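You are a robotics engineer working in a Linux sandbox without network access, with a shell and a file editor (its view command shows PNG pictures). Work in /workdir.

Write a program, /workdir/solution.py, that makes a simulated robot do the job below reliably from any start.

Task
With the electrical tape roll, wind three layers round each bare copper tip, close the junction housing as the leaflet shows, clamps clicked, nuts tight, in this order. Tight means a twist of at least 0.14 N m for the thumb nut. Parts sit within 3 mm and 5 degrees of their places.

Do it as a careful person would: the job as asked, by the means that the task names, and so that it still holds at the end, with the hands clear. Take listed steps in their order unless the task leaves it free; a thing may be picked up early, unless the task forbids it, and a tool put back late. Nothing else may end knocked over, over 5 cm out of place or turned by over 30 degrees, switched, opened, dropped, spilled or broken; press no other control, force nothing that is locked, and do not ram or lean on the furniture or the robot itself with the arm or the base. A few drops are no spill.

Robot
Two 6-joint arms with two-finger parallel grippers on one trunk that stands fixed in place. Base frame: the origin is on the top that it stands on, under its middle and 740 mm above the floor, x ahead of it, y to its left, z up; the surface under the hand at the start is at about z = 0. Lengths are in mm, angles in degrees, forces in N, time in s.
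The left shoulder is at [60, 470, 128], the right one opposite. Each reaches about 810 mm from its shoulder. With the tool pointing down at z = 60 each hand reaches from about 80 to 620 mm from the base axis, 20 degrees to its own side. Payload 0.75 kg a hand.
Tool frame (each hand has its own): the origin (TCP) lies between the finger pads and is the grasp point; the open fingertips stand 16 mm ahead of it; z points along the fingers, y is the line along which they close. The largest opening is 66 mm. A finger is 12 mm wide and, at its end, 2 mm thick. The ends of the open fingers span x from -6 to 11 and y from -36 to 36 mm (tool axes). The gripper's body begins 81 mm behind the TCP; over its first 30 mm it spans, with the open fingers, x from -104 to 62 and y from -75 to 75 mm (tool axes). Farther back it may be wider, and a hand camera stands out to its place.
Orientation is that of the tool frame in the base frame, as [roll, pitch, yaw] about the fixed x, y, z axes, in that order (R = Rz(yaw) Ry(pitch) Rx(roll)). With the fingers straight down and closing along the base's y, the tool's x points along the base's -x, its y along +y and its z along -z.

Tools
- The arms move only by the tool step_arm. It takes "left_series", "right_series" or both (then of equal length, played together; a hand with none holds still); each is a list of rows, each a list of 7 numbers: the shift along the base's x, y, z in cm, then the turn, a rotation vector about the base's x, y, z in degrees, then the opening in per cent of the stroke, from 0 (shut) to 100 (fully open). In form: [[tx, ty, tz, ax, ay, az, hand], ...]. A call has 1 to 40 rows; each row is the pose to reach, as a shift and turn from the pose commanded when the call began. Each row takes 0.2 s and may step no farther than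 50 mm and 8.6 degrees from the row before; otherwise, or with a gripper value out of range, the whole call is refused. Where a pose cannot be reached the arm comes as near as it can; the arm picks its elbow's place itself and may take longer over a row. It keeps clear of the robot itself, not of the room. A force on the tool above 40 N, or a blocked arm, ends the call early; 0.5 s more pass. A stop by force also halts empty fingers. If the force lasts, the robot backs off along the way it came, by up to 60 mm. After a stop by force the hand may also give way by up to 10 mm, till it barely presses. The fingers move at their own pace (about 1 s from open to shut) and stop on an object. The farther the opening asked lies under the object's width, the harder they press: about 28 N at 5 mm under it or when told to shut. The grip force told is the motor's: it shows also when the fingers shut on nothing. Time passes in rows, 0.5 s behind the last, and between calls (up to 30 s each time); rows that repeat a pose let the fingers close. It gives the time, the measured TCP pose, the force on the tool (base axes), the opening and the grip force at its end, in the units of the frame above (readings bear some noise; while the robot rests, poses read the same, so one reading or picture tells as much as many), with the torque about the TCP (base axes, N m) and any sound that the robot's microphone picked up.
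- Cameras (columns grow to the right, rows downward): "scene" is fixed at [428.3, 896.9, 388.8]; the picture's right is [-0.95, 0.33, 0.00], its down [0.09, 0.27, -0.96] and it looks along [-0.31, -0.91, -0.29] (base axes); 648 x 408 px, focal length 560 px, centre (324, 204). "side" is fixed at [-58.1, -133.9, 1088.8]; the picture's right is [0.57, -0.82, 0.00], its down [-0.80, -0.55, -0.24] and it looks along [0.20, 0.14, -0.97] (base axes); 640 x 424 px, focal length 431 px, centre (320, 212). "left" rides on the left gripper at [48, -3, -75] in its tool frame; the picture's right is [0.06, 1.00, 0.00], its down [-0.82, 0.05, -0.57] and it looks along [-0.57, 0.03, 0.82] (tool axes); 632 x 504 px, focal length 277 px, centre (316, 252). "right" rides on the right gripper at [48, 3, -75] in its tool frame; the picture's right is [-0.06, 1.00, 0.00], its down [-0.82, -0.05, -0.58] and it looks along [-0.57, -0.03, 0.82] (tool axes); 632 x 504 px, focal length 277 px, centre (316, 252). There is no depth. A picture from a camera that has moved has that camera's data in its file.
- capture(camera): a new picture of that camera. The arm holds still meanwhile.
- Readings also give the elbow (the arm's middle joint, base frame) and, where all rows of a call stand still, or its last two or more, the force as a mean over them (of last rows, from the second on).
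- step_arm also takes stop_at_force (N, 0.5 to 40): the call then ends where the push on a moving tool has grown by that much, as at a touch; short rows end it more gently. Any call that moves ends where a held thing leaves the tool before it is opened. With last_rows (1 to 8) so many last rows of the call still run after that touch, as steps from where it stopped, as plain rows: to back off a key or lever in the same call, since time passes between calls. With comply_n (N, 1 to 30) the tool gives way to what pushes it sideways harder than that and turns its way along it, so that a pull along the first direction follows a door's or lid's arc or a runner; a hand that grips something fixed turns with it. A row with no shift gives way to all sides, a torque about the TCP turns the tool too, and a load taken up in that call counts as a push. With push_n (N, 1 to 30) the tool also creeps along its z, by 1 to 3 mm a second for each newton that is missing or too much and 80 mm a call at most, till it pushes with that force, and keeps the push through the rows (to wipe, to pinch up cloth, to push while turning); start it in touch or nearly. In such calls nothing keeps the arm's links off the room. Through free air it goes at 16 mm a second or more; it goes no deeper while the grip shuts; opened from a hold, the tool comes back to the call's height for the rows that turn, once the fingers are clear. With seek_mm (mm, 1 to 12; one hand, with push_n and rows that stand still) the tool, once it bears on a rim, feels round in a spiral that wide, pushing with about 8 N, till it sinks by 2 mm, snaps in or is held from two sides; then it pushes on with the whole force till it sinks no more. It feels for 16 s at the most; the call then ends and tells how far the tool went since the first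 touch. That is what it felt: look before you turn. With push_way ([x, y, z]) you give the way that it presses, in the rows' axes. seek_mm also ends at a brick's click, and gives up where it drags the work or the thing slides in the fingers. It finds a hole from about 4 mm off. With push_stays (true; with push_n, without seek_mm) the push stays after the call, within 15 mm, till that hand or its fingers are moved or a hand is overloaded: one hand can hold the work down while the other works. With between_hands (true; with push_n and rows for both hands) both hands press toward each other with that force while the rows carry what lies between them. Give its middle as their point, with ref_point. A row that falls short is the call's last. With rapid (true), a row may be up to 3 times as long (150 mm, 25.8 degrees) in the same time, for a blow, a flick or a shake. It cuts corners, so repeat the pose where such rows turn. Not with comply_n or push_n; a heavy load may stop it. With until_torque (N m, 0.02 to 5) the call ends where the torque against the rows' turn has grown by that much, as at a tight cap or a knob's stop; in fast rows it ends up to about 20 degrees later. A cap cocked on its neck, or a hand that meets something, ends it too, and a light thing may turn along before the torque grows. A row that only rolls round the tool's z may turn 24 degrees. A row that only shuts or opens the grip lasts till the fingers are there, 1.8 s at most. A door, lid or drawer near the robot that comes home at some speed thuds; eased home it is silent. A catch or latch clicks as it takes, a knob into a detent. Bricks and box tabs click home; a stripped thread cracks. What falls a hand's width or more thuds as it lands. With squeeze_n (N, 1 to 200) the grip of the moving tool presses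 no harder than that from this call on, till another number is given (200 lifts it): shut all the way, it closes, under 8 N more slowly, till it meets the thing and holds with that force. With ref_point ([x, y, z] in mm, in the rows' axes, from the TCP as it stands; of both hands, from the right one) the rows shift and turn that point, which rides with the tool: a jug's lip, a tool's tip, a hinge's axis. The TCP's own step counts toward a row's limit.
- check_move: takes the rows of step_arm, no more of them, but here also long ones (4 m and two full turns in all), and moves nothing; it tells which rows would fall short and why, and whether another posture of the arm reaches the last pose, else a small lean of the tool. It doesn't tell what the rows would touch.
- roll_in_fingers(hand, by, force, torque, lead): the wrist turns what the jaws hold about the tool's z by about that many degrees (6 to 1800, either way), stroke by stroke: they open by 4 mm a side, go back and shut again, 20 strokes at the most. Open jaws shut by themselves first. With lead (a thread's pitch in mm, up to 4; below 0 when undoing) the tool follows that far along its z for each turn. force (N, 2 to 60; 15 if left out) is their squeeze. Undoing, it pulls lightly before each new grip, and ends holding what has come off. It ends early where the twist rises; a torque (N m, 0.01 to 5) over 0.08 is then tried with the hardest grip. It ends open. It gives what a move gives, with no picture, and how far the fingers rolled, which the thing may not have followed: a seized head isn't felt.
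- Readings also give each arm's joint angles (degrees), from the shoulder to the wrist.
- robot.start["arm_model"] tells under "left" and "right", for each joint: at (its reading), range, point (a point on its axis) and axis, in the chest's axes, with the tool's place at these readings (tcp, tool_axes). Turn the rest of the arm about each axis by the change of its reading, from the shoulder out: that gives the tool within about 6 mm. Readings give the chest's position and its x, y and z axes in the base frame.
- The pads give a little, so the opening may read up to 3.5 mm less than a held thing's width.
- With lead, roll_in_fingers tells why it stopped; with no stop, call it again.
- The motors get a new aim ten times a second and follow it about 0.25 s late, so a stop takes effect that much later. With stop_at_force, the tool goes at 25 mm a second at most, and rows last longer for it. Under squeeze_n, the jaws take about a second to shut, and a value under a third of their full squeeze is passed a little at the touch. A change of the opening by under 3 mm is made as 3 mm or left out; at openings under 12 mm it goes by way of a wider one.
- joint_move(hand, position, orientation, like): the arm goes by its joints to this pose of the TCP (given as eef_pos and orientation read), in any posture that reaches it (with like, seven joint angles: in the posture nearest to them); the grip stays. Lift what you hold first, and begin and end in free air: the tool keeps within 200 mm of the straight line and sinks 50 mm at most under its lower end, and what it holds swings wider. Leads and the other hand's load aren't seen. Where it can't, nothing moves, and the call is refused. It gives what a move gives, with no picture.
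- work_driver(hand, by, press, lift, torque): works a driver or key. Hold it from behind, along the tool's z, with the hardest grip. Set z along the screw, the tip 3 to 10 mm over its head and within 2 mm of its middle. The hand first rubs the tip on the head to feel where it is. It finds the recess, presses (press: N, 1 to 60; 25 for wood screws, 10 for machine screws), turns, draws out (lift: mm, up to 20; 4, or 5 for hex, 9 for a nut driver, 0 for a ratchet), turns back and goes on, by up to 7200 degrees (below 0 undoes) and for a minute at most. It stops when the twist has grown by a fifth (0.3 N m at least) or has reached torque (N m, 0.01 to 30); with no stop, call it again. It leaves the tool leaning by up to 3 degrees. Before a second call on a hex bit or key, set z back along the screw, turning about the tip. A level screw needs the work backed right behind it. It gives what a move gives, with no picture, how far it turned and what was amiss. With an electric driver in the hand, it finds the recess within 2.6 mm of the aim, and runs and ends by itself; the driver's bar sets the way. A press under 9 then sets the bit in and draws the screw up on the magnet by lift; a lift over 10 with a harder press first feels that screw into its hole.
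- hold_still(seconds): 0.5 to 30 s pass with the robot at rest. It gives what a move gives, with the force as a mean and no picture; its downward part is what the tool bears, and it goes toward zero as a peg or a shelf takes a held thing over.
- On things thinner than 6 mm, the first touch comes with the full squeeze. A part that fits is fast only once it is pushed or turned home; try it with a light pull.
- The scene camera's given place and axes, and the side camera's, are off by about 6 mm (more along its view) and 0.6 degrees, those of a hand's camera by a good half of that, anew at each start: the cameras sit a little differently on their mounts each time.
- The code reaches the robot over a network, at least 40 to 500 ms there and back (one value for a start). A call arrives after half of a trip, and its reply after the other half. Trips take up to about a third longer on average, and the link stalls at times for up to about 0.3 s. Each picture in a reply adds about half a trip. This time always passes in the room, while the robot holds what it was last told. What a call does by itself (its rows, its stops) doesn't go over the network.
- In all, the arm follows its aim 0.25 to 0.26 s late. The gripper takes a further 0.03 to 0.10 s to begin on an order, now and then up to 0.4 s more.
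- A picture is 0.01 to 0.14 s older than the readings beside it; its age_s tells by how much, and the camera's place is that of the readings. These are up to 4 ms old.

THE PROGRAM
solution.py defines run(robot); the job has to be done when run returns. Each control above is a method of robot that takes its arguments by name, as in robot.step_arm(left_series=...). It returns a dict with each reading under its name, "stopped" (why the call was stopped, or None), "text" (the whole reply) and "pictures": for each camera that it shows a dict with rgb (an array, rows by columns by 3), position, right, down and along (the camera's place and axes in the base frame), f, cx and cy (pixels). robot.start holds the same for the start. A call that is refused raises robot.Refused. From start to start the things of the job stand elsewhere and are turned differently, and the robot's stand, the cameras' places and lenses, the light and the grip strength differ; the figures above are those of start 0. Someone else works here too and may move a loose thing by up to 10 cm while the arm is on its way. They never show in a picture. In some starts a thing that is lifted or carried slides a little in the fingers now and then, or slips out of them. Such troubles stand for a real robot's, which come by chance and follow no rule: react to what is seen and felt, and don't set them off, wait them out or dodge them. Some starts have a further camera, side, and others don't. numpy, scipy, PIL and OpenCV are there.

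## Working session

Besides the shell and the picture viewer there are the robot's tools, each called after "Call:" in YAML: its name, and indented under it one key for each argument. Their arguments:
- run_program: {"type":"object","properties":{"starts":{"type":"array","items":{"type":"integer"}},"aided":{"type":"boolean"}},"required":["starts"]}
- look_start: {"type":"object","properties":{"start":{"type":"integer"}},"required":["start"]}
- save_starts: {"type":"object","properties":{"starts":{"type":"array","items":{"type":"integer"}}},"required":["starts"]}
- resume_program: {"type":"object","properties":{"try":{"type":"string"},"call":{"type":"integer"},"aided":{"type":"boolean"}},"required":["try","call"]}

Start 0 reads:
clock: 0.0
left_eef_pos: [307.8, 284.5, 325.3]
left_orientation: [179.3, -0.9, 179.9]
left_ft_force: [0.1, -0.4, 0.4]
left_moment: [-0.03, 0.01, -0.01]
left_finger_gap: 66.1
left_grip_force: 0.0
left_joint angles: [36.8, -5.9, 0.0, 78.0, 0.0, 109.2, 36.7]
left_elbow: [82.9, 453.0, 433.1]
right_eef_pos: [285.0, -26.9, 229.4]
right_orientation: [-178.7, -0.8, -179.3]
right_ft_force: [-0.8, -0.2, 0.2]
right_moment: [0.01, -0.04, 0.01]
right_finger_gap: 66.1
right_grip_force: 0.0
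right_joint angles: [63.0, 33.1, 0.0, 41.0, 0.1, 107.4, 62.4]
right_elbow: [157.1, -280.0, 347.1]
chest position: [0.1, -0.1, 128.0]
chest axes: [[1.0, 0.0004, 0.0], [-0.0004, 1.0, 0.0], [0.0, 0.0, 1.0]]
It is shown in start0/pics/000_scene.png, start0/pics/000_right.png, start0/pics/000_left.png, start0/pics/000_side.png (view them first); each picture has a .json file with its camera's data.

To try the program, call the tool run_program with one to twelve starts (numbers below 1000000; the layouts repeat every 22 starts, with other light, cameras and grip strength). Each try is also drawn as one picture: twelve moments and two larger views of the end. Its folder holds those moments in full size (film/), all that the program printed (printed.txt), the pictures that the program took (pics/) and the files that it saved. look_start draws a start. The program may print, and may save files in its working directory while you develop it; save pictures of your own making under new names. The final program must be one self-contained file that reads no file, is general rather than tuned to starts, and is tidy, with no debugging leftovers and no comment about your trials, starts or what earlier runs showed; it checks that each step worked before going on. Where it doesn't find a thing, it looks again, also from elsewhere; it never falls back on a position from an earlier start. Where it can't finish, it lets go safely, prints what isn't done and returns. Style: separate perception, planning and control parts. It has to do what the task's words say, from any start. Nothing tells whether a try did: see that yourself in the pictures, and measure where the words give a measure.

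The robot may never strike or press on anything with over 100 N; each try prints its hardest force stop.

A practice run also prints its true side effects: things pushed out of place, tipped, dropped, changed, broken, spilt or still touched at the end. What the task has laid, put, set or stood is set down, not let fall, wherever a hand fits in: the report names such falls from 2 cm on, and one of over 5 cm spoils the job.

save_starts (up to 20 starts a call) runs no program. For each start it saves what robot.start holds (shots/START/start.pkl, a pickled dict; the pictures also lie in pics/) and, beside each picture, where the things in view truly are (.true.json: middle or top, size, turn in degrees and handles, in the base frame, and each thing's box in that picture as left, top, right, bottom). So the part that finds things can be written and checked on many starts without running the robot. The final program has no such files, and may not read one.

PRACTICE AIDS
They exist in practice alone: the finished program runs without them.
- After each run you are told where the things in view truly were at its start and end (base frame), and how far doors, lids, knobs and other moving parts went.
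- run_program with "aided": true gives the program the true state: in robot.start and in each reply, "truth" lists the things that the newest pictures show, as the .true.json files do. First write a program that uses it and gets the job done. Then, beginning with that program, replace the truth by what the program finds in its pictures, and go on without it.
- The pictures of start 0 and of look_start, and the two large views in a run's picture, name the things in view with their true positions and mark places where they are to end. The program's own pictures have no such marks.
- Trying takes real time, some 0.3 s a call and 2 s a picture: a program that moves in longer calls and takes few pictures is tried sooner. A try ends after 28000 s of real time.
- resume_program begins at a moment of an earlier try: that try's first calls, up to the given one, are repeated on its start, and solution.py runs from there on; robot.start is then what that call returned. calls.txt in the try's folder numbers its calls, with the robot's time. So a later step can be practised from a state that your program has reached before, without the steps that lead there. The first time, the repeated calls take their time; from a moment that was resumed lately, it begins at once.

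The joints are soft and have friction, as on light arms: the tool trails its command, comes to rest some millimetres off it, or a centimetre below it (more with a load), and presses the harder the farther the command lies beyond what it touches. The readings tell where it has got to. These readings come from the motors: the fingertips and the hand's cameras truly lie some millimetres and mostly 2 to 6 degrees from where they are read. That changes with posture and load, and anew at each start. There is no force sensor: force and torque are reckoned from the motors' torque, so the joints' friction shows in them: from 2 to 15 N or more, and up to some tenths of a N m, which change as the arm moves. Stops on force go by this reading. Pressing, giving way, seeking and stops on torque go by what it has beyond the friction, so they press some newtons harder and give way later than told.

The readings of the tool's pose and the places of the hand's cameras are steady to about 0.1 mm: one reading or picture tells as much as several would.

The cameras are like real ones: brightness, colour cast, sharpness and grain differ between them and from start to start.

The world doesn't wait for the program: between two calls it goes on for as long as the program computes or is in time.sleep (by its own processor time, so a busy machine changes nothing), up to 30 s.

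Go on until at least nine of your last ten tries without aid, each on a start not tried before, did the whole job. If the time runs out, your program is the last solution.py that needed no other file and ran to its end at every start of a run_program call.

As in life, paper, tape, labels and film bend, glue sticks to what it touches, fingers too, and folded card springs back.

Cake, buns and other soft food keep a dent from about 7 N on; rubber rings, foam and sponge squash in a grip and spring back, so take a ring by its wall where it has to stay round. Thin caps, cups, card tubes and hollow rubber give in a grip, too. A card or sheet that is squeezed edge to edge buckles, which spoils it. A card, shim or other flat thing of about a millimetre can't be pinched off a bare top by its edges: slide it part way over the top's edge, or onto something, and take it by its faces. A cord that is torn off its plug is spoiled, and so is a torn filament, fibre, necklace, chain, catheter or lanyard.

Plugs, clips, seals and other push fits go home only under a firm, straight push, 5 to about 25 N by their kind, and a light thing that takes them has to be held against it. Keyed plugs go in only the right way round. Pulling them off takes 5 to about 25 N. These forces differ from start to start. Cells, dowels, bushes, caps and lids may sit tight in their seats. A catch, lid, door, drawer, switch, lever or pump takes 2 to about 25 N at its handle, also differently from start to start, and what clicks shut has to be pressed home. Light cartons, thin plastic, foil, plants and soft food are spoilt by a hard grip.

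```bash
cd /workdir; ls -laR . | head -60; nproc; free -g; python3 -V; pip list 2>/dev/null | head -60
```

```text
.:
total 16
drwxr-xr-x  4 agent agent 4096 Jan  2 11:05 .
drwxr-xr-x 22 root  root  4096 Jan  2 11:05 ..
drwxr-xr-x  2 agent agent 4096 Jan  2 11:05 pics
drwxr-xr-x  3 agent agent 4096 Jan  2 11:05 start0

./pics:
total 8
drwxr-xr-x 2 agent agent 4096 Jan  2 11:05 .
drwxr-xr-x 4 agent agent 4096 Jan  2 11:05 ..

./start0:
total 12
drwxr-xr-x 3 agent agent 4096 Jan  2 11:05 .
drwxr-xr-x 4 agent agent 4096 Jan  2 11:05 ..
drwxr-xr-x 2 agent agent 4096 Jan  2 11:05 pics

./start0/pics:
total 1612
drwxr-xr-x 2 agent agent   4096 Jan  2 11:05 .
drwxr-xr-x 3 agent agent   4096 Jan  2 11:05 ..
-rw-r--r-- 1 agent agent    195 Jan  1  1970 000_left.json
-rw-r--r-- 1 agent agent 445556 Jan  1  1970 000_left.png
-rw-r--r-- 1 agent agent    195 Jan  1  1970 000_right.json
-rw-r--r-- 1 agent agent 407560 Jan  1  1970 000_right.png
-rw-r--r-- 1 agent agent    195 Jan  1  1970 000_scene.json
-rw-r--r-- 1 agent agent 348920 Jan  1  1970 000_scene.png
-rw-r--r-- 1 agent agent    197 Jan  1  1970 000_side.json
-rw-r--r-- 1 agent agent 415347 Jan  1  1970 000_side.png
2
               total        used        free      shared  buff/cache   available
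Mem:               3           0           3           0           0           3
Swap:              0           0           0
Python 3.13.15
```

View /workdir/start0/pics/000_scene.png

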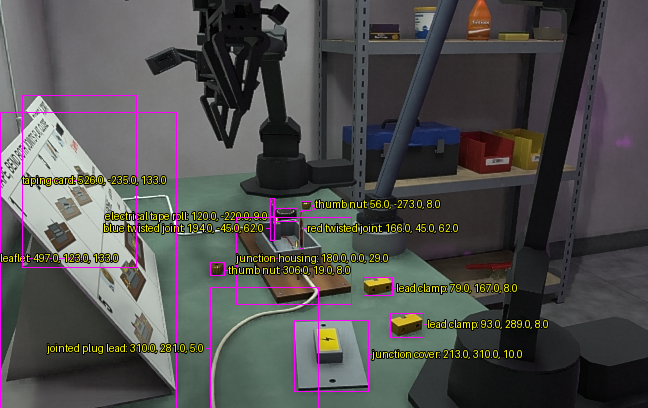

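View /workdir/start0/pics/000_right.png

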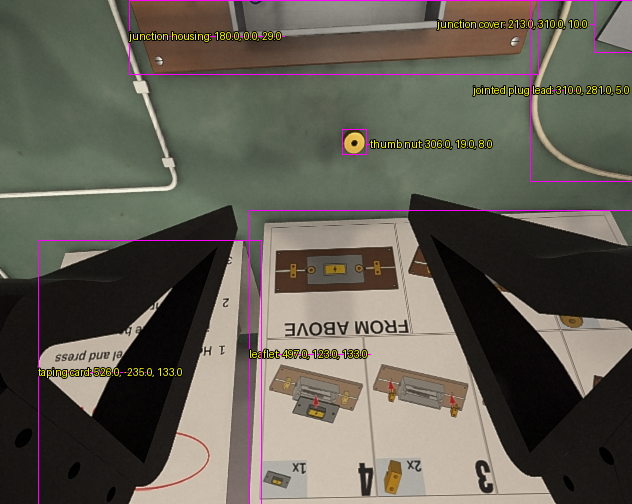

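View /workdir/start0/pics/000_left.png

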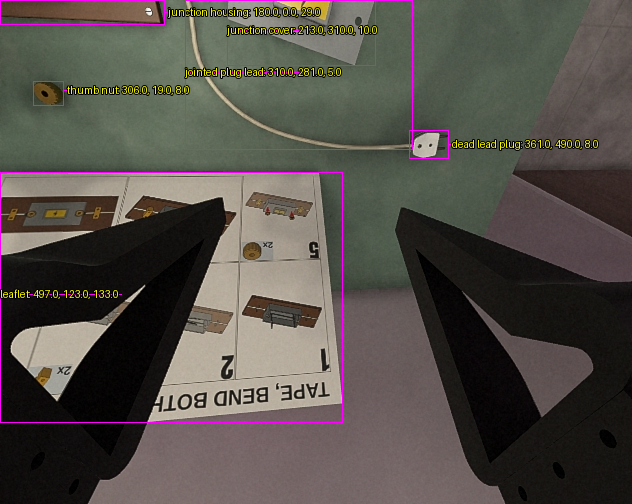

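View /workdir/start0/pics/000_side.png

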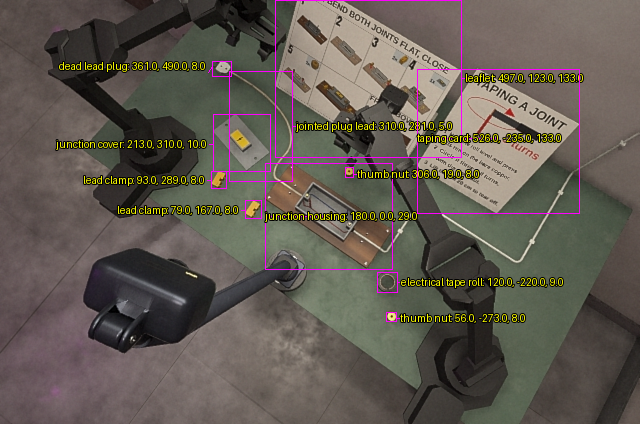

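Call:
save_starts:
  starts: [0,1,2,3,4,5,6,7,8,9,10]

```text
shots/0: start.pkl, pics/000_scene.true.json, pics/000_right.true.json, pics/000_left.true.json, pics/000_side.true.json
shots/1: start.pkl, pics/000_scene.true.json, pics/000_right.true.json, pics/000_left.true.json, pics/000_side.true.json
shots/2: start.pkl, pics/000_scene.true.json, pics/000_right.true.json, pics/000_left.true.json, pics/000_side.true.json
shots/3: start.pkl, pics/000_scene.true.json, pics/000_right.true.json, pics/000_left.true.json, pics/000_side.true.json
shots/4: start.pkl, pics/000_scene.true.json, pics/000_right.true.json, pics/000_left.true.json, pics/000_side.true.json
shots/5: start.pkl, pics/000_scene.true.json, pics/000_right.true.json, pics/000_left.true.json, pics/000_side.true.json
shots/6: start.pkl, pics/000_scene.true.json, pics/000_right.true.json, pics/000_left.true.json, pics/000_side.true.json
shots/7: start.pkl, pics/000_scene.true.json, pics/000_right.true.json, pics/000_left.true.json, pics/000_side.true.json
shots/8: start.pkl, pics/000_scene.true.json, pics/000_right.true.json, pics/000_left.true.json, pics/000_side.true.json
shots/9: start.pkl, pics/000_scene.true.json, pics/000_right.true.json, pics/000_left.true.json, pics/000_side.true.json
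shots/10: start.pkl, pics/000_scene.true.json, pics/000_right.true.json, pics/000_left.true.json, pics/000_side.true.json
```

```bash
cd /workdir; cat start0/pics/*.json; python3 -c "
import numpy, scipy, cv2, PIL
print(numpy.__version__, scipy.__version__, cv2.__version__, PIL.__version__)
try:
    import matplotlib; print('mpl')
except Exception as e: print(e)
"; ls /usr/local/lib/python3.13/site-packages; df -h /workdir
```

```text
{"position": [260.4, 281.4, 399.7], "right": [-0.0591, 0.9981, 0.0153], "down": [0.8264, 0.0403, 0.5615], "along": [0.5599, 0.0458, -0.8273], "f": 277.2, "cx": 316.0, "cy": 252.0, "age_s": 0.099}{"position": [237.6, -21.9, 303.9], "right": [0.0465, 0.9987, -0.0208], "down": [0.825, -0.0266, 0.5646], "along": [0.5633, -0.0434, -0.8252], "f": 277.2, "cx": 316.0, "cy": 252.0, "age_s": 0.08}{"position": [428.3, 896.9, 388.8], "right": [-0.9456, 0.3252, 0.0], "down": [0.0941, 0.2737, -0.9572], "along": [-0.3113, -0.9052, -0.2894], "f": 560.5, "cx": 324.0, "cy": 204.0, "age_s": 0.073}{"position": [-58.1, -133.9, 1088.8], "right": [0.5705, -0.8213, 0.0], "down": [-0.7968, -0.5535, -0.2425], "along": [0.1992, 0.1384, -0.9702], "f": 431.0, "cx": 320.0, "cy": 212.0, "age_s": 0.096}2.3.5 1.16.1 4.12.0 12.3.0
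No module named 'matplotlib'
Filesystem      Size  Used Avail Use% Mounted on
```

Call:
save_starts:
  starts: [11,12,13,14,15,16,17,18,19,20,21]

```text
shots/11: start.pkl, pics/000_scene.true.json, pics/000_right.true.json, pics/000_left.true.json, pics/000_side.true.json
shots/12: start.pkl, pics/000_scene.true.json, pics/000_right.true.json, pics/000_left.true.json, pics/000_side.true.json
shots/13: start.pkl, pics/000_scene.true.json, pics/000_right.true.json, pics/000_left.true.json, pics/000_side.true.json
shots/14: start.pkl, pics/000_scene.true.json, pics/000_right.true.json, pics/000_left.true.json, pics/000_side.true.json
shots/15: start.pkl, pics/000_scene.true.json, pics/000_right.true.json, pics/000_left.true.json, pics/000_side.true.json
shots/16: start.pkl, pics/000_scene.true.json, pics/000_right.true.json, pics/000_left.true.json, pics/000_side.true.json
shots/17: start.pkl, pics/000_scene.true.json, pics/000_right.true.json, pics/000_left.true.json, pics/000_side.true.json
shots/18: start.pkl, pics/000_scene.true.json, pics/000_right.true.json, pics/000_left.true.json, pics/000_side.true.json
shots/19: start.pkl, pics/000_scene.true.json, pics/000_right.true.json, pics/000_left.true.json, pics/000_side.true.json
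shots/20: start.pkl, pics/000_scene.true.json, pics/000_right.true.json, pics/000_left.true.json, pics/000_side.true.json
shots/21: start.pkl, pics/000_scene.true.json, pics/000_right.true.json, pics/000_left.true.json, pics/000_side.true.json
```

```bash
cd /workdir; ls shots/0/pics; for c in scene side left right; do cat shots/0/pics/000_$c.true.json; echo; done; python3 -c "
import pickle
s=pickle.load(open('shots/0/start.pkl','rb'))
for k,v in s.items():
    if k=='pictures':
        for c,p in v.items(): print(c,{a:(b if a!='rgb' else b.shape) for a,b in p.items()})
    else: print(k,repr(v))
"
```

```text
000_left.json
000_left.png
000_left.true.json
000_right.json
000_right.png
000_right.true.json
000_scene.json
000_scene.png
000_scene.true.json
000_side.json
000_side.png
000_side.true.json
{"time_s": 0.0, "things": [{"name": "electrical tape roll", "centre": [120.0, -220.0, 9.0], "size": [49.0, 49.0, 17.0], "yaw": 107.0, "tilt": 0, "foot_top_z": [0.0, 17.0], "box": [274, 208, 297, 221]}, {"name": "junction housing", "centre": [180.0, 0.0, 29.0], "size": [325.0, 120.0, 58.0], "yaw": -90.0, "tilt": 0, "foot_top_z": [0.0, 59.0], "box": [236, 217, 351, 304]}, {"name": "junction cover", "centre": [213.0, 310.0, 10.0], "size": [150.0, 80.0, 20.0], "yaw": -105.0, "tilt": 0, "foot_top_z": [0.0, 20.0], "box": [294, 320, 368, 391]}, {"name": "lead clamp", "centre": [79.0, 167.0, 8.0], "size": [16.0, 40.0, 20.0], "yaw": 93.0, "tilt": 90, "foot_top_z": [0.0, 16.0], "box": [363, 277, 392, 295]}, {"name": "thumb nut", "centre": [306.0, 19.0, 8.0], "size": [22.0, 22.0, 16.0], "yaw": -46.0, "tilt": 0, "foot_top_z": [0.0, 16.0], "box": [210, 262, 224, 275]}, {"name": "lead clamp", "centre": [93.0, 289.0, 8.0], "size": [16.0, 40.0, 20.0], "yaw": 99.0, "tilt": 90, "foot_top_z": [0.0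, 16.0], "box": [390, 313, 423, 337]}, {"name": "thumb nut", "centre": [56.0, -273.0, 8.0], "size": [22.0, 22.0, 16.0], "yaw": -149.0, "tilt": 0, "foot_top_z": [0.0, 16.0], "box": [301, 201, 311, 210]}, {"name": "blue twisted joint", "centre": [194.0, -45.0, 62.0], "moves": "turns", "axis": [-1.0, 0.0, 0.0], "pivot": [194.0, -45.0, 24.0], "now": 0.0, "shut_open": [0.0, 90.0], "box": [270, 198, 274, 240]}, {"name": "red twisted joint", "centre": [166.0, 45.0, 62.0], "moves": "turns", "axis": [1.0, 0.0, 0.0], "pivot": [166.0, 45.0, 24.0], "now": 0.0, "shut_open": [0.0, 90.0], "box": [299, 211, 303, 248]}, {"name": "leaflet", "centre": [497.0, 123.0, 133.0], "size": [420.0, 193.0, 265.0], "yaw": -90.0, "tilt": 0, "foot_top_z": [0.0, 265.0], "box": [0, 112, 176, 408]}, {"name": "jointed plug lead", "centre": [310.0, 281.0, 5.0], "corners": [[180.0, 157.0, 15.0], [180.0, 157.0, 15.0], [363.0, 466.0, 8.0], [363.0, 466.0, 8.0]], "top_z": 15.0, "box": [210, 287, 318, 408]}, {"name": "taping card", "centre": [526.0, -235.0, 133.0], "size": [240.0, 193.0, 265.0], "yaw": -88.0, "tilt": 0, "foot_top_z": [0.0, 265.0], "box": [22, 95, 136, 267]}, {"name": "dead lead plug", "centre": [361.0, 490.0, 8.0], "size": [35.0, 16.0, 52.0], "yaw": -175.0, "tilt": 90, "foot_top_z": [0.0, 16.0]}]}
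{"time_s": 0.0, "things": [{"name": "electrical tape roll", "centre": [120.0, -220.0, 9.0], "size": [49.0, 49.0, 17.0], "yaw": 107.0, "tilt": 0, "foot_top_z": [0.0, 17.0], "box": [377, 272, 397, 292]}, {"name": "junction housing", "centre": [180.0, 0.0, 29.0], "size": [325.0, 120.0, 58.0], "yaw": -90.0, "tilt": 0, "foot_top_z": [0.0, 59.0], "box": [265, 163, 392, 269]}, {"name": "junction cover", "centre": [213.0, 310.0, 10.0], "size": [150.0, 80.0, 20.0], "yaw": -105.0, "tilt": 0, "foot_top_z": [0.0, 20.0], "box": [213, 114, 270, 171]}, {"name": "lead clamp", "centre": [79.0, 167.0, 8.0], "size": [16.0, 40.0, 20.0], "yaw": 93.0, "tilt": 90, "foot_top_z": [0.0, 16.0], "box": [245, 200, 261, 218]}, {"name": "thumb nut", "centre": [306.0, 19.0, 8.0], "size": [22.0, 22.0, 16.0], "yaw": -46.0, "tilt": 0, "foot_top_z": [0.0, 16.0], "box": [345, 167, 353, 177]}, {"name": "lead clamp", "centre": [93.0, 289.0, 8.0], "size": [16.0, 40.0, 20.0], "yaw": 99.0, "tilt": 90, "foot_top_z": [0.0, 16.0], "box": [211, 171, 226, 188]}, {"name": "thumb nut", "centre": [56.0, -273.0, 8.0], "size": [22.0, 22.0, 16.0], "yaw": -149.0, "tilt": 0, "foot_top_z": [0.0, 16.0], "box": [386, 312, 396, 321]}, {"name": "blue twisted joint", "centre": [194.0, -45.0, 62.0], "moves": "turns", "axis": [-1.0, 0.0, 0.0], "pivot": [194.0, -45.0, 24.0], "now": 0.0, "shut_open": [0.0, 90.0]}, {"name": "red twisted joint", "centre": [166.0, 45.0, 62.0], "moves": "turns", "axis": [1.0, 0.0, 0.0], "pivot": [166.0, 45.0, 24.0], "now": 0.0, "shut_open": [0.0, 90.0]}, {"name": "leaflet", "centre": [497.0, 123.0, 133.0], "size": [420.0, 193.0, 265.0], "yaw": -90.0, "tilt": 0, "foot_top_z": [0.0, 265.0], "box": [275, 0, 461, 157]}, {"name": "jointed plug lead", "centre": [310.0, 281.0, 5.0], "corners": [[180.0, 157.0, 15.0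], [180.0, 157.0, 15.0], [363.0, 466.0, 8.0], [363.0, 466.0, 8.0]], "top_z": 15.0, "box": [229, 71, 292, 181]}, {"name": "taping card", "centre": [526.0, -235.0, 133.0], "size": [240.0, 193.0, 265.0], "yaw": -88.0, "tilt": 0, "foot_top_z": [0.0, 265.0], "box": [417, 69, 579, 213]}, {"name": "dead lead plug", "centre": [361.0, 490.0, 8.0], "size": [35.0, 16.0, 52.0], "yaw": -175.0, "tilt": 90, "foot_top_z": [0.0, 16.0], "box": [212, 61, 231, 76]}]}
{"time_s": 0.0, "things": [{"name": "electrical tape roll", "centre": [120.0, -220.0, 9.0], "size": [49.0, 49.0, 17.0], "yaw": 107.0, "tilt": 0, "foot_top_z": [0.0, 17.0]}, {"name": "junction housing", "centre": [180.0, 0.0, 29.0], "size": [325.0, 120.0, 58.0], "yaw": -90.0, "tilt": 0, "foot_top_z": [0.0, 59.0], "box": [0, 0, 164, 24]}, {"name": "junction cover", "centre": [213.0, 310.0, 10.0], "size": [150.0, 80.0, 20.0], "yaw": -105.0, "tilt": 0, "foot_top_z": [0.0, 20.0], "box": [227, 0, 375, 65]}, {"name": "lead clamp", "centre": [79.0, 167.0, 8.0], "size": [16.0, 40.0, 20.0], "yaw": 93.0, "tilt": 90, "foot_top_z": [0.0, 16.0]}, {"name": "thumb nut", "centre": [306.0, 19.0, 8.0], "size": [22.0, 22.0, 16.0], "yaw": -46.0, "tilt": 0, "foot_top_z": [0.0, 16.0], "box": [33, 81, 63, 105]}, {"name": "lead clamp", "centre": [93.0, 289.0, 8.0], "size": [16.0, 40.0, 20.0], "yaw": 99.0, "tilt": 90, "foot_top_z": [0.0, 16.0]}, {"name": "thumb nut", "centre": [56.0, -273.0, 8.0], "size": [22.0, 22.0, 16.0], "yaw": -149.0, "tilt": 0, "foot_top_z": [0.0, 16.0]}, {"name": "blue twisted joint", "centre": [194.0, -45.0, 62.0], "moves": "turns", "axis": [-1.0, 0.0, 0.0], "pivot": [194.0, -45.0, 24.0], "now": 0.0, "shut_open": [0.0, 90.0]}, {"name": "red twisted joint", "centre": [166.0, 45.0, 62.0], "moves": "turns", "axis": [1.0, 0.0, 0.0],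 "pivot": [166.0, 45.0, 24.0], "now": 0.0, "shut_open": [0.0, 90.0]}, {"name": "leaflet", "centre": [497.0, 123.0, 133.0], "size": [420.0, 193.0, 265.0], "yaw": -90.0, "tilt": 0, "foot_top_z": [0.0, 265.0], "box": [0, 172, 342, 422]}, {"name": "jointed plug lead", "centre": [310.0, 281.0, 5.0], "corners": [[180.0, 157.0, 15.0], [180.0, 157.0, 15.0], [363.0, 466.0, 8.0], [363.0, 466.0, 8.0]], "top_z": 15.0, "box": [185, 0, 412, 149]}, {"name": "taping card", "centre": [526.0, -235.0, 133.0], "size": [240.0, 193.0, 265.0], "yaw": -88.0, "tilt": 0, "foot_top_z": [0.0, 265.0]}, {"name": "dead lead plug", "centre": [361.0, 490.0, 8.0], "size": [35.0, 16.0, 52.0], "yaw": -175.0, "tilt": 90, "foot_top_z": [0.0, 16.0], "box": [409, 130, 448, 158]}]}
{"time_s": 0.0, "things": [{"name": "electrical tape roll", "centre": [120.0, -220.0, 9.0], "size": [49.0, 49.0, 17.0], "yaw": 107.0, "tilt": 0, "foot_top_z": [0.0, 17.0]}, {"name": "junction housing", "centre": [180.0, 0.0, 29.0], "size": [325.0, 120.0, 58.0], "yaw": -90.0, "tilt": 0, "foot_top_z": [0.0, 59.0], "box": [129, 0, 538, 74]}, {"name": "junction cover", "centre": [213.0, 310.0, 10.0], "size": [150.0, 80.0, 20.0], "yaw": -105.0, "tilt": 0, "foot_top_z": [0.0, 20.0], "box": [594, 0, 632, 52]}, {"name": "lead clamp", "centre": [79.0, 167.0, 8.0], "size": [16.0, 40.0, 20.0], "yaw": 93.0, "tilt": 90, "foot_top_z": [0.0, 16.0]}, {"name": "thumb nut", "centre": [306.0, 19.0, 8.0], "size": [22.0, 22.0, 16.0], "yaw": -46.0, "tilt": 0, "foot_top_z": [0.0, 16.0], "box": [342, 129, 366, 154]}, {"name": "lead clamp", "centre": [93.0, 289.0, 8.0], "size": [16.0, 40.0, 20.0], "yaw": 99.0, "tilt": 90, "foot_top_z": [0.0, 16.0]}, {"name": "thumb nut", "centre": [56.0, -273.0, 8.0], "size": [22.0, 22.0, 16.0], "yaw": -149.0, "tilt": 0, "foot_top_z":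 [0.0, 16.0]}, {"name": "blue twisted joint", "centre": [194.0, -45.0, 62.0], "moves": "turns", "axis": [-1.0, 0.0, 0.0], "pivot": [194.0, -45.0, 24.0], "now": 0.0, "shut_open": [0.0, 90.0]}, {"name": "red twisted joint", "centre": [166.0, 45.0, 62.0], "moves": "turns", "axis": [1.0, 0.0, 0.0], "pivot": [166.0, 45.0, 24.0], "now": 0.0, "shut_open": [0.0, 90.0]}, {"name": "leaflet", "centre": [497.0, 123.0, 133.0], "size": [420.0, 193.0, 265.0], "yaw": -90.0, "tilt": 0, "foot_top_z": [0.0, 265.0], "box": [249, 210, 632, 504]}, {"name": "jointed plug lead", "centre": [310.0, 281.0, 5.0], "corners": [[180.0, 157.0, 15.0], [180.0, 157.0, 15.0], [363.0, 466.0, 8.0], [363.0, 466.0, 8.0]], "top_z": 15.0, "box": [530, 0, 632, 181]}, {"name": "taping card", "centre": [526.0, -235.0, 133.0], "size": [240.0, 193.0, 265.0], "yaw": -88.0, "tilt": 0, "foot_top_z": [0.0, 265.0], "box": [38, 240, 261, 504]}, {"name": "dead lead plug", "centre": [361.0, 490.0, 8.0], "size": [35.0, 16.0, 52.0], "yaw": -175.0, "tilt": 90, "foot_top_z": [0.0, 16.0]}]}
stopped None
text 'clock: 0.0\nleft_eef_pos: [307.8, 284.5, 325.3]\nleft_orientation: [179.3, -0.9, 179.9]\nleft_ft_force: [0.1, -0.4, 0.4]\nleft_moment: [-0.03, 0.01, -0.01]\nleft_finger_gap: 66.1\nleft_grip_force: 0.0\nleft_joint angles: [36.8, -5.9, 0.0, 78.0, 0.0, 109.2, 36.7]\nleft_elbow: [82.9, 453.0, 433.1]\nright_eef_pos: [285.0, -26.9, 229.4]\nright_orientation: [-178.7, -0.8, -179.3]\nright_ft_force: [-0.8, -0.2, 0.2]\nright_moment: [0.01, -0.04, 0.01]\nright_finger_gap: 66.1\nright_grip_force: 0.0\nright_joint angles: [63.0, 33.1, 0.0, 41.0, 0.1, 107.4, 62.4]\nright_elbow: [157.1, -280.0, 347.1]\nchest position: [0.1, -0.1, 128.0]\nchest axes: [[1.0, 0.0004, 0.0], [-0.0004, 1.0, 0.0], [0.0, 0.0, 1.0]]'
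clock 0.0
left_eef_pos [307.8, 284.5, 325.3]
left_orientation [179.3, -0.9, 179.9]
left_ft_force [0.1, -0.4, 0.4]
left_moment [-0.03, 0.01, -0.01]
left_finger_gap 66.1
left_grip_force 0.0
left_joint angles [36.8, -5.9, 0.0, 78.0, 0.0, 109.2, 36.7]
left_elbow [82.9, 453.0, 433.1]
right_eef_pos [285.0, -26.9, 229.4]
right_orientation [-178.7, -0.8, -179.3]
right_ft_force [-0.8, -0.2, 0.2]
right_moment [0.01, -0.04, 0.01]
right_finger_gap 66.1
right_grip_force 0.0
right_joint angles [63.0, 33.1, 0.0, 41.0, 0.1, 107.4, 62.4]
right_elbow [157.1, -280.0, 347.1]
chest position [0.1, -0.1, 128.0]
chest axes [[1.0, 0.0004, 0.0], [-0.0004, 1.0, 0.0], [0.0, 0.0, 1.0]]
scene {'position': array([428.3, 896.9, 388.8]), 'right': array([-0.9456,  0.3252,  0.    ]), 'down': array([ 0.0941,  0.2737, -0.9572]), 'along': array([-0.3113, -0.9052, -0.2894]), 'f': 560.5, 'cx': 324.0, 'cy': 204.0, 'age_s': 0.073, 'rgb': (408, 648, 3)}
right {'position': array([237.6, -21.9, 303.9]), 'right': array([ 0.0465,  0.9987, -0.0208]), 'down': array([ 0.825 , -0.0266,  0.5646]), 'along': array([ 0.5633, -0.0434, -0.8252]), 'f': 277.2, 'cx': 316.0, 'cy': 252.0, 'age_s': 0.08, 'rgb': (504, 632, 3)}
left {'position': array([260.4, 281.4, 399.7]), 'right': array([-0.0591,  0.9981,  0.0153]), 'down': array([0.8264, 0.0403, 0.5615]), 'along': array([ 0.5599,  0.0458, -0.8273]), 'f': 277.2, 'cx': 316.0, 'cy': 252.0, 'age_s': 0.099, 'rgb': (504, 632, 3)}
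side {'position': array([ -58.1, -133.9, 1088.8]), 'right': array([ 0.5705, -0.8213,  0.    ]), 'down': array([-0.7968, -0.5535, -0.2425]), 'along': array([ 0.1992,  0.1384, -0.9702]), 'f': 431.0, 'cx': 320.0, 'cy': 212.0, 'age_s': 0.096, 'rgb': (424, 640, 3)}
arm_model {'left': {'at': [36.83, -5.9, 0.01, 77.95, 0.0, 109.16, 36.66], 'range': [[-175.0, 175.0], [-104.0, 70.0], [0.0, 0.0], [2.0, 178.0], [-175.0, 175.0], [-105.0, 126.0], [-175.0, 175.0]], 'point': [[60.0, 470.0, -48.0], [60.0, 470.0, 0.0], [60.0, 470.0, 0.0], [82.7, 453.0, 304.6], [235.0, 338.9, 366.2], [311.2, 281.9, 397.0], [309.4, 283.2, 292.3]], 'axis': [[0.0, 0.0, -1.0], [0.5995, 0.8004, 0.0], [0.0, 0.0, 0.0], [0.5995, 0.8004, 0.0], [-0.7614, 0.5703, -0.3081], [0.5995, 0.8004, 0.0001], [0.0169, -0.0127, 0.9998]], 'slides': [False, False, False, False, False, False, False], 'tcp': [307.9, 284.4, 197.3], 'tool_axes': [[-0.9999, 0.0021, 0.0161], [0.0023, 0.9999, 0.0127], [-0.0161, 0.0127, -0.9998]]}, 'right': {'at': [63.03, 33.07, 0.0, 41.03, 0.13, 107.39, 62.36], 'range': [[-175.0, 175.0], [-104.0, 70.0], [0.0, 0.0], [2.0, 178.0], [-175.0, 175.0], [-105.0, 126.0], [-175.0, 175.0]], 'point': [[60.0, -470.0, -48.0], [60.0, -470.0, 0.0], [60.0, -470.0, 0.0], [156.9, -279.6, 218.9], [244.1, -108.2, 273.8], [287.7, -22.5, 301.2], [286.3, -24.8, 196.5]], 'axis': [[0.0, 0.0, 1.0], [-0.8912, 0.4535, 0.0], [0.0, 0.0, 0.0], [-0.8912, 0.4535, 0.0], [0.4362, 0.8571, 0.2741], [-0.8915, 0.453, 0.0022], [-0.0137, -0.022, -0.9997]], 'slides': [False, False, False, False, False, False, False], 'tcp': [285.1, -26.9, 101.5], 'tool_axes': [[-0.9998, -0.0114, 0.0131], [-0.0117, 0.9997, -0.0219], [-0.0129, -0.022, -0.9997]]}}
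```

```bash
cd /workdir; cat > tools.py <<'EOF'
import pickle, json, numpy as np, cv2
from PIL import Image
def load(s): return pickle.load(open(f'/workdir/shots/{s}/start.pkl','rb'))
def truth(s,c='scene'): return json.load(open(f'/workdir/shots/{s}/pics/000_{c}.true.json'))['things']
def montage(ims,cols,out,scale=1.0):
    ims=[cv2.resize(i,None,fx=scale,fy=scale,interpolation=cv2.INTER_AREA if scale<1 else cv2.INTER_CUBIC) for i in ims]
    h=max(i.shape[0] for i in ims); w=max(i.shape[1] for i in ims)
    rows=(len(ims)+cols-1)//cols
    M=np.zeros((rows*h,cols*w,3),np.uint8)
    for k,i in enumerate(ims):
        M[(k//cols)*h:(k//cols)*h+i.shape[0],(k%cols)*w:(k%cols)*w+i.shape[1]]=i
    Image.fromarray(M).save(out)
EOF
python3 - <<'EOF'
from tools import *
for s in range(22):
    st=load(s)
    print(s,list(st['pictures']),st['left_eef_pos'],st['right_eef_pos'],st['chest position'],st['pictures']['scene']['position'])
    seen=[]
    for c in st['pictures']:
        for t in truth(s,c):
            k=(t['name'],t['centre'])
            if k in seen: continue
            seen.append(k)
            if t['name'] in('jointed plug lead','dead lead plug'): continue
            print('    ',t['name'][:18],[int(x) for x in t['centre']],t.get('size',''),t.get('yaw',''),t.get('tilt',''),t.get('axis',''))
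    if s>4: break
EOF
```

```text
0 ['scene', 'right', 'left', 'side'] [307.8, 284.5, 325.3] [285.0, -26.9, 229.4] [0.1, -0.1, 128.0] [428.3 896.9 388.8]
     electrical tape ro [120, -220, 9] [49.0, 49.0, 17.0] 107.0 0 
     junction housing [180, 0, 29] [325.0, 120.0, 58.0] -90.0 0 
     junction cover [213, 310, 10] [150.0, 80.0, 20.0] -105.0 0 
     lead clamp [79, 167, 8] [16.0, 40.0, 20.0] 93.0 90 
     thumb nut [306, 19, 8] [22.0, 22.0, 16.0] -46.0 0 
     lead clamp [93, 289, 8] [16.0, 40.0, 20.0] 99.0 90 
     thumb nut [56, -273, 8] [22.0, 22.0, 16.0] -149.0 0 
     blue twisted joint [194, -45, 62]    [-1.0, 0.0, 0.0]
     red twisted joint [166, 45, 62]    [1.0, 0.0, 0.0]
     leaflet [497, 123, 133] [420.0, 193.0, 265.0] -90.0 0 
     taping card [526, -235, 133] [240.0, 193.0, 265.0] -88.0 0 
1 ['scene', 'right', 'left', 'side'] [305.0, 179.4, 280.0] [341.2, -83.4, 230.2] [0.0, -0.1, 128.0] [-635.   897.7  704. ]
     electrical tape ro [109, -307, 9] [49.0, 49.0, 17.0] -142.0 0 
     junction housing [180, 0, 29] [325.0, 120.0, 58.0] -90.0 0 
     junction cover [185, 294, 10] [150.0, 80.0, 20.0] 111.0 0 
     lead clamp [56, 201, 8] [16.0, 40.0, 20.0] 59.0 90 
     thumb nut [175, -215, 8] [22.0, 22.0, 16.0] -124.0 0 
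     lead clamp [85, 328, 8] [16.0, 40.0, 20.0] -19.0 90 
     thumb nut [55, -162, 8] [22.0, 22.0, 16.0] 9.0 0 
     blue twisted joint [194, -45, 62]    [-1.0, 0.0, 0.0]
     taping card [510, -246, 133] [240.0, 193.0, 265.0] -87.0 0 
     red twisted joint [166, 45, 62]    [1.0, 0.0, 0.0]
     leaflet [510, 165, 133] [420.0, 193.0, 265.0] -85.0 0 
2 ['scene', 'right', 'left', 'side'] [343.6, 77.4, 230.1] [335.0, -249.6, 273.0] [0.1, -0.1, 128.1] [ 516.  -854.8  421.5]
     electrical tape ro [296, -309, 9] [49.0, 49.0, 17.0] 47.0 0 
     junction housing [180, -100, 29] [325.0, 120.0, 58.0] -90.0 0 
     junction cover [209, 224, 10] [150.0, 80.0, 20.0] -76.0 0 
     lead clamp [24, 184, 8] [16.0, 40.0, 20.0] 144.0 90 
     thumb nut [147, -317, 8] [22.0, 22.0, 16.0] -156.0 0 
     lead clamp [92, 273, 8] [16.0, 40.0, 20.0] 11.0 90 
     thumb nut [51, -204, 8] [22.0, 22.0, 16.0] 160.0 0 
     leaflet [532, 22, 133] [420.0, 193.0, 265.0] -90.0 0 
     taping card [516, -335, 133] [240.0, 193.0, 265.0] -96.0 0 
     blue twisted joint [194, -145, 62]    [-1.0, 0.0, 0.0]
     red twisted joint [166, -55, 62]    [1.0, 0.0, 0.0]
3 ['scene', 'right', 'left', 'side'] [395.6, 469.0, 274.3] [314.6, -409.5, 282.2] [0.0, 0.1, 128.1] [-417.4 -846.9  481.3]
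     electrical tape ro [224, -450, 9] [49.0, 49.0, 17.0] 155.0 0 
     junction housing [180, -100, 29] [325.0, 120.0, 58.0] -90.0 0 
     junction cover [164, 210, 10] [150.0, 80.0, 20.0] -105.0 0 
     lead clamp [64, -67, 8] [16.0, 40.0, 20.0] -116.0 90 
     thumb nut [21, -324, 8] [22.0, 22.0, 16.0] 26.0 0 
     lead clamp [6, 224, 8] [16.0, 40.0, 20.0] -138.0 90 
     thumb nut [106, -262, 8] [22.0, 22.0, 16.0] -177.0 0 
     taping card [508, -373, 133] [240.0, 193.0, 265.0] -92.0 0 
     blue twisted joint [194, -145, 62]    [-1.0, 0.0, 0.0]
     leaflet [481, 80, 133] [420.0, 193.0, 265.0] -90.0 0 
     red twisted joint [166, -55, 62]    [1.0, 0.0, 0.0]
4 ['scene', 'right', 'left', 'side'] [278.5, 219.8, 307.8] [273.3, -89.8, 266.3] [-0.1, 0.0, 128.1] [ 486.4 -907.6  395.3]
     electrical tape ro [198, -370, 9] [49.0, 49.0, 17.0] -8.0 0 
     junction housing [180, -50, 29] [325.0, 120.0, 58.0] -90.0 0 
     junction cover [246, 276, 10] [150.0, 80.0, 20.0] -73.0 0 
     lead clamp [74, 219, 8] [16.0, 40.0, 20.0] -128.0 90 
     thumb nut [35, -238, 8] [22.0, 22.0, 16.0] 66.0 0 
     lead clamp [17, 338, 8] [16.0, 40.0, 20.0] -176.0 90 
     thumb nut [85, -26, 8] [22.0, 22.0, 16.0] -36.0 0 
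     blue twisted joint [194, -95, 62]    [-1.0, 0.0, 0.0]
     red twisted joint [166, -5, 62]    [1.0, 0.0, 0.0]
     leaflet [512, 48, 133] [420.0, 193.0, 265.0] -91.0 0 
     taping card [495, -371, 133] [240.0, 193.0, 265.0] -93.0 0 
5 ['scene', 'right', 'left', 'side'] [394.0, 471.7, 201.2] [275.7, -315.4, 336.3] [0.0, 0.0, 128.1] [-666.9 1030.5  628.7]
     electrical tape ro [287, -429, 9] [49.0, 49.0, 17.0] -38.0 0 
     junction housing [180, -100, 29] [325.0, 120.0, 58.0] -90.0 0 
     junction cover [262, 208, 10] [150.0, 80.0, 20.0] -83.0 0 
     lead clamp [99, 106, 8] [16.0, 40.0, 20.0] -89.0 90 
     thumb nut [81, -343, 8] [22.0, 22.0, 16.0] 135.0 0 
     lead clamp [94, 184, 8] [16.0, 40.0, 20.0] -146.0 90 
     thumb nut [29, -234, 8] [22.0, 22.0, 16.0] 112.0 0 
     blue twisted joint [194, -145, 62]    [-1.0, 0.0, 0.0]
     taping card [520, -406, 133] [240.0, 193.0, 265.0] -89.0 0 
     red twisted joint [166, -55, 62]    [1.0, 0.0, 0.0]
```

```bash
cd /workdir; python3 - <<'EOF'
from tools import *
for s in range(22):
    st=load(s)
    seen={}
    for c in st['pictures']:
        for t in truth(s,c):
            seen[(t['name'],tuple(t['centre']))]=t
    o=f"{s} {'side' if 'side' in st['pictures'] else '----'} "
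    for nm,sh in [('junction housing','H'),('electrical tape roll','T'),('junction cover','C'),('lead clamp','K'),('thumb nut','N'),('leaflet','L'),('taping card','TC')]:
        for (n,c),t in seen.items():
            if n==nm: o+=f" {sh}({c[0]:.0f},{c[1]:.0f}"+(f",{t['yaw']:.0f}" if sh in 'HCK' else '')+(f",t{t['tilt']}" if sh=='K' and t['tilt']!=90 else '')+")"
    print(o, np.round(st['pictures']['scene']['position']).astype(int), np.round(st['pictures']['side']['position']).astype(int) if 'side' in st['pictures'] else '')
montage([load(s)['pictures']['scene']['rgb'] for s in range(12)],3,'pics/m1.png')
montage([load(s)['pictures']['side']['rgb'] for s in range(22) if 'side' in load(s)['pictures']][:12],3,'pics/m2.png')
EOF
```

```text
0 side  H(180,0,-90) T(120,-220) C(213,310,-105) K(79,167,93) K(93,289,99) N(306,19) N(56,-273) L(497,123) TC(526,-235) [428 897 389] [ -58 -134 1089]
1 side  H(180,0,-90) T(109,-307) C(185,294,111) K(56,201,59) K(85,328,-19) N(175,-215) N(55,-162) L(510,165) TC(510,-246) [-635  898  704] [336 786 661]
2 side  H(180,-100,-90) T(296,-309) C(209,224,-76) K(24,184,144) K(92,273,11) N(147,-317) N(51,-204) L(532,22) TC(516,-335) [ 516 -855  422] [-182  560  798]
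3 side  H(180,-100,-90) T(224,-450) C(164,210,-105) K(64,-67,-116) K(6,224,-138) N(21,-324) N(106,-262) L(481,80) TC(508,-373) [-417 -847  481] [-407 -841 1162]
4 side  H(180,-50,-90) T(198,-370) C(246,276,-73) K(74,219,-128) K(17,338,-176) N(35,-238) N(85,-26) L(512,48) TC(495,-371) [ 486 -908  395] [-380  636  701]
5 side  H(180,-100,-90) T(287,-429) C(262,208,-83) K(99,106,-89) K(94,184,-146) N(81,-343) N(29,-234) TC(520,-406) [-667 1030  629] [-987 1548 1428]
6 side  H(180,-100,-90) T(6,-131) C(187,233,-101) K(55,135,-19) K(10,197,-61) N(236,-375) N(357,-172) L(500,112) TC(505,-292) [376 798 513] [-649  826 1451]
7 side  H(180,0,-90) T(137,-240) C(183,324,-98) K(75,324,42) K(72,197,54) N(296,-305) N(15,-106) L(488,167) TC(506,-197) [ 476 -712  515] [-282 -739 1077]
8 side  H(180,-100,-90) T(17,-235) C(218,195,-110) K(26,121,-90) K(78,224,-132) N(19,-161) N(234,-395) L(520,84) TC(538,-334) [-541 -683  549] [-292  686  865]
9 side  H(180,0,-90) T(39,-326) C(238,447,-55) K(88,230,-123) K(20,280,-42) N(43,-105) N(92,-173) L(497,98) TC(492,-294) [-623  706  511] [-358 -607  870]
10 side  H(180,0,-90) T(46,-286) C(267,317,-103) K(18,108,136) K(42,333,130) N(216,-354) N(183,-275) L(505,106) TC(504,-276) [ 441 -862  353] [-186 -291 1429]
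11 side  H(180,0,-90) T(25,-205) C(221,321,-74) K(308,-12,10) K(37,223,88) N(86,-90) N(154,-302) L(507,174) TC(500,-273) [-755 -826  697] [-132 -623  855]
12 side  H(180,-100,-90) T(22,-300) C(227,227,-64) K(80,118,49) K(79,257,75) N(332,-167) N(357,-243) L(509,119) TC(512,-316) [-696  938  406] [-433 -452  822]
13 side  H(180,0,-90) T(160,-225) C(230,280,-96) K(38,207,87) K(131,259,87) N(296,-36) N(72,-85) L(482,168) TC(474,-262) [-250 -816  581] [-404  451  789]
14 side  H(180,0,-90) T(49,-289) C(56,210,-173) K(278,-56,-16) K(48,328,35) N(198,-353) N(272,-298) L(492,147) TC(503,-280) [-254  901  414] [-689 1317 1012]
15 side  H(180,-100,-90) T(60,-325) C(105,223,-173) K(112,114,-109) K(51,-110,146) N(270,-483) N(191,-542) TC(478,-354) [-764  901  729] [-206 -709  928]
16 side  H(180,0,-90) T(32,-260) C(269,313,-88) K(72,161,112) K(18,265,-7) N(283,-308) N(173,-268) L(522,98) TC(485,-291) [-429  708  562] [-346 -922 1005]
17 side  H(180,0,-90) T(23,-237) C(185,294,-109) K(26,146,-40) K(62,221,-16) N(74,93) N(173,-329) L(525,123) TC(496,-253) [-350  751  512] [-555 -690 1556]
18 side  H(180,0,-90) T(175,-287) C(163,294,-25) K(92,99,72) K(84,180,-13) N(30,-202) N(325,-64) L(529,142) TC(482,-266) [ 351 -881  406] [-546  672 1073]
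19 side  H(180,0,-90) T(16,-184) C(206,334,-95) K(121,219,-20) K(14,193,162) N(135,-302) N(195,-272) L(525,143) TC(471,-247) [-534 -602  415] [-446  540 1238]
20 side  H(180,-100,-90) T(-1,-143) C(229,212,-106) K(41,169,70) K(97,257,-70) N(243,-418) N(158,-375) TC(499,-314) [-611  689  480] [-649  724 1091]
21 side  H(180,0,-90) T(15,-293) C(169,303,-165) K(319,3,0) K(73,86,-47) N(266,-256) N(64,-204) L(522,207) TC(496,-217) [-921  700  558] [-254  620  808]
```

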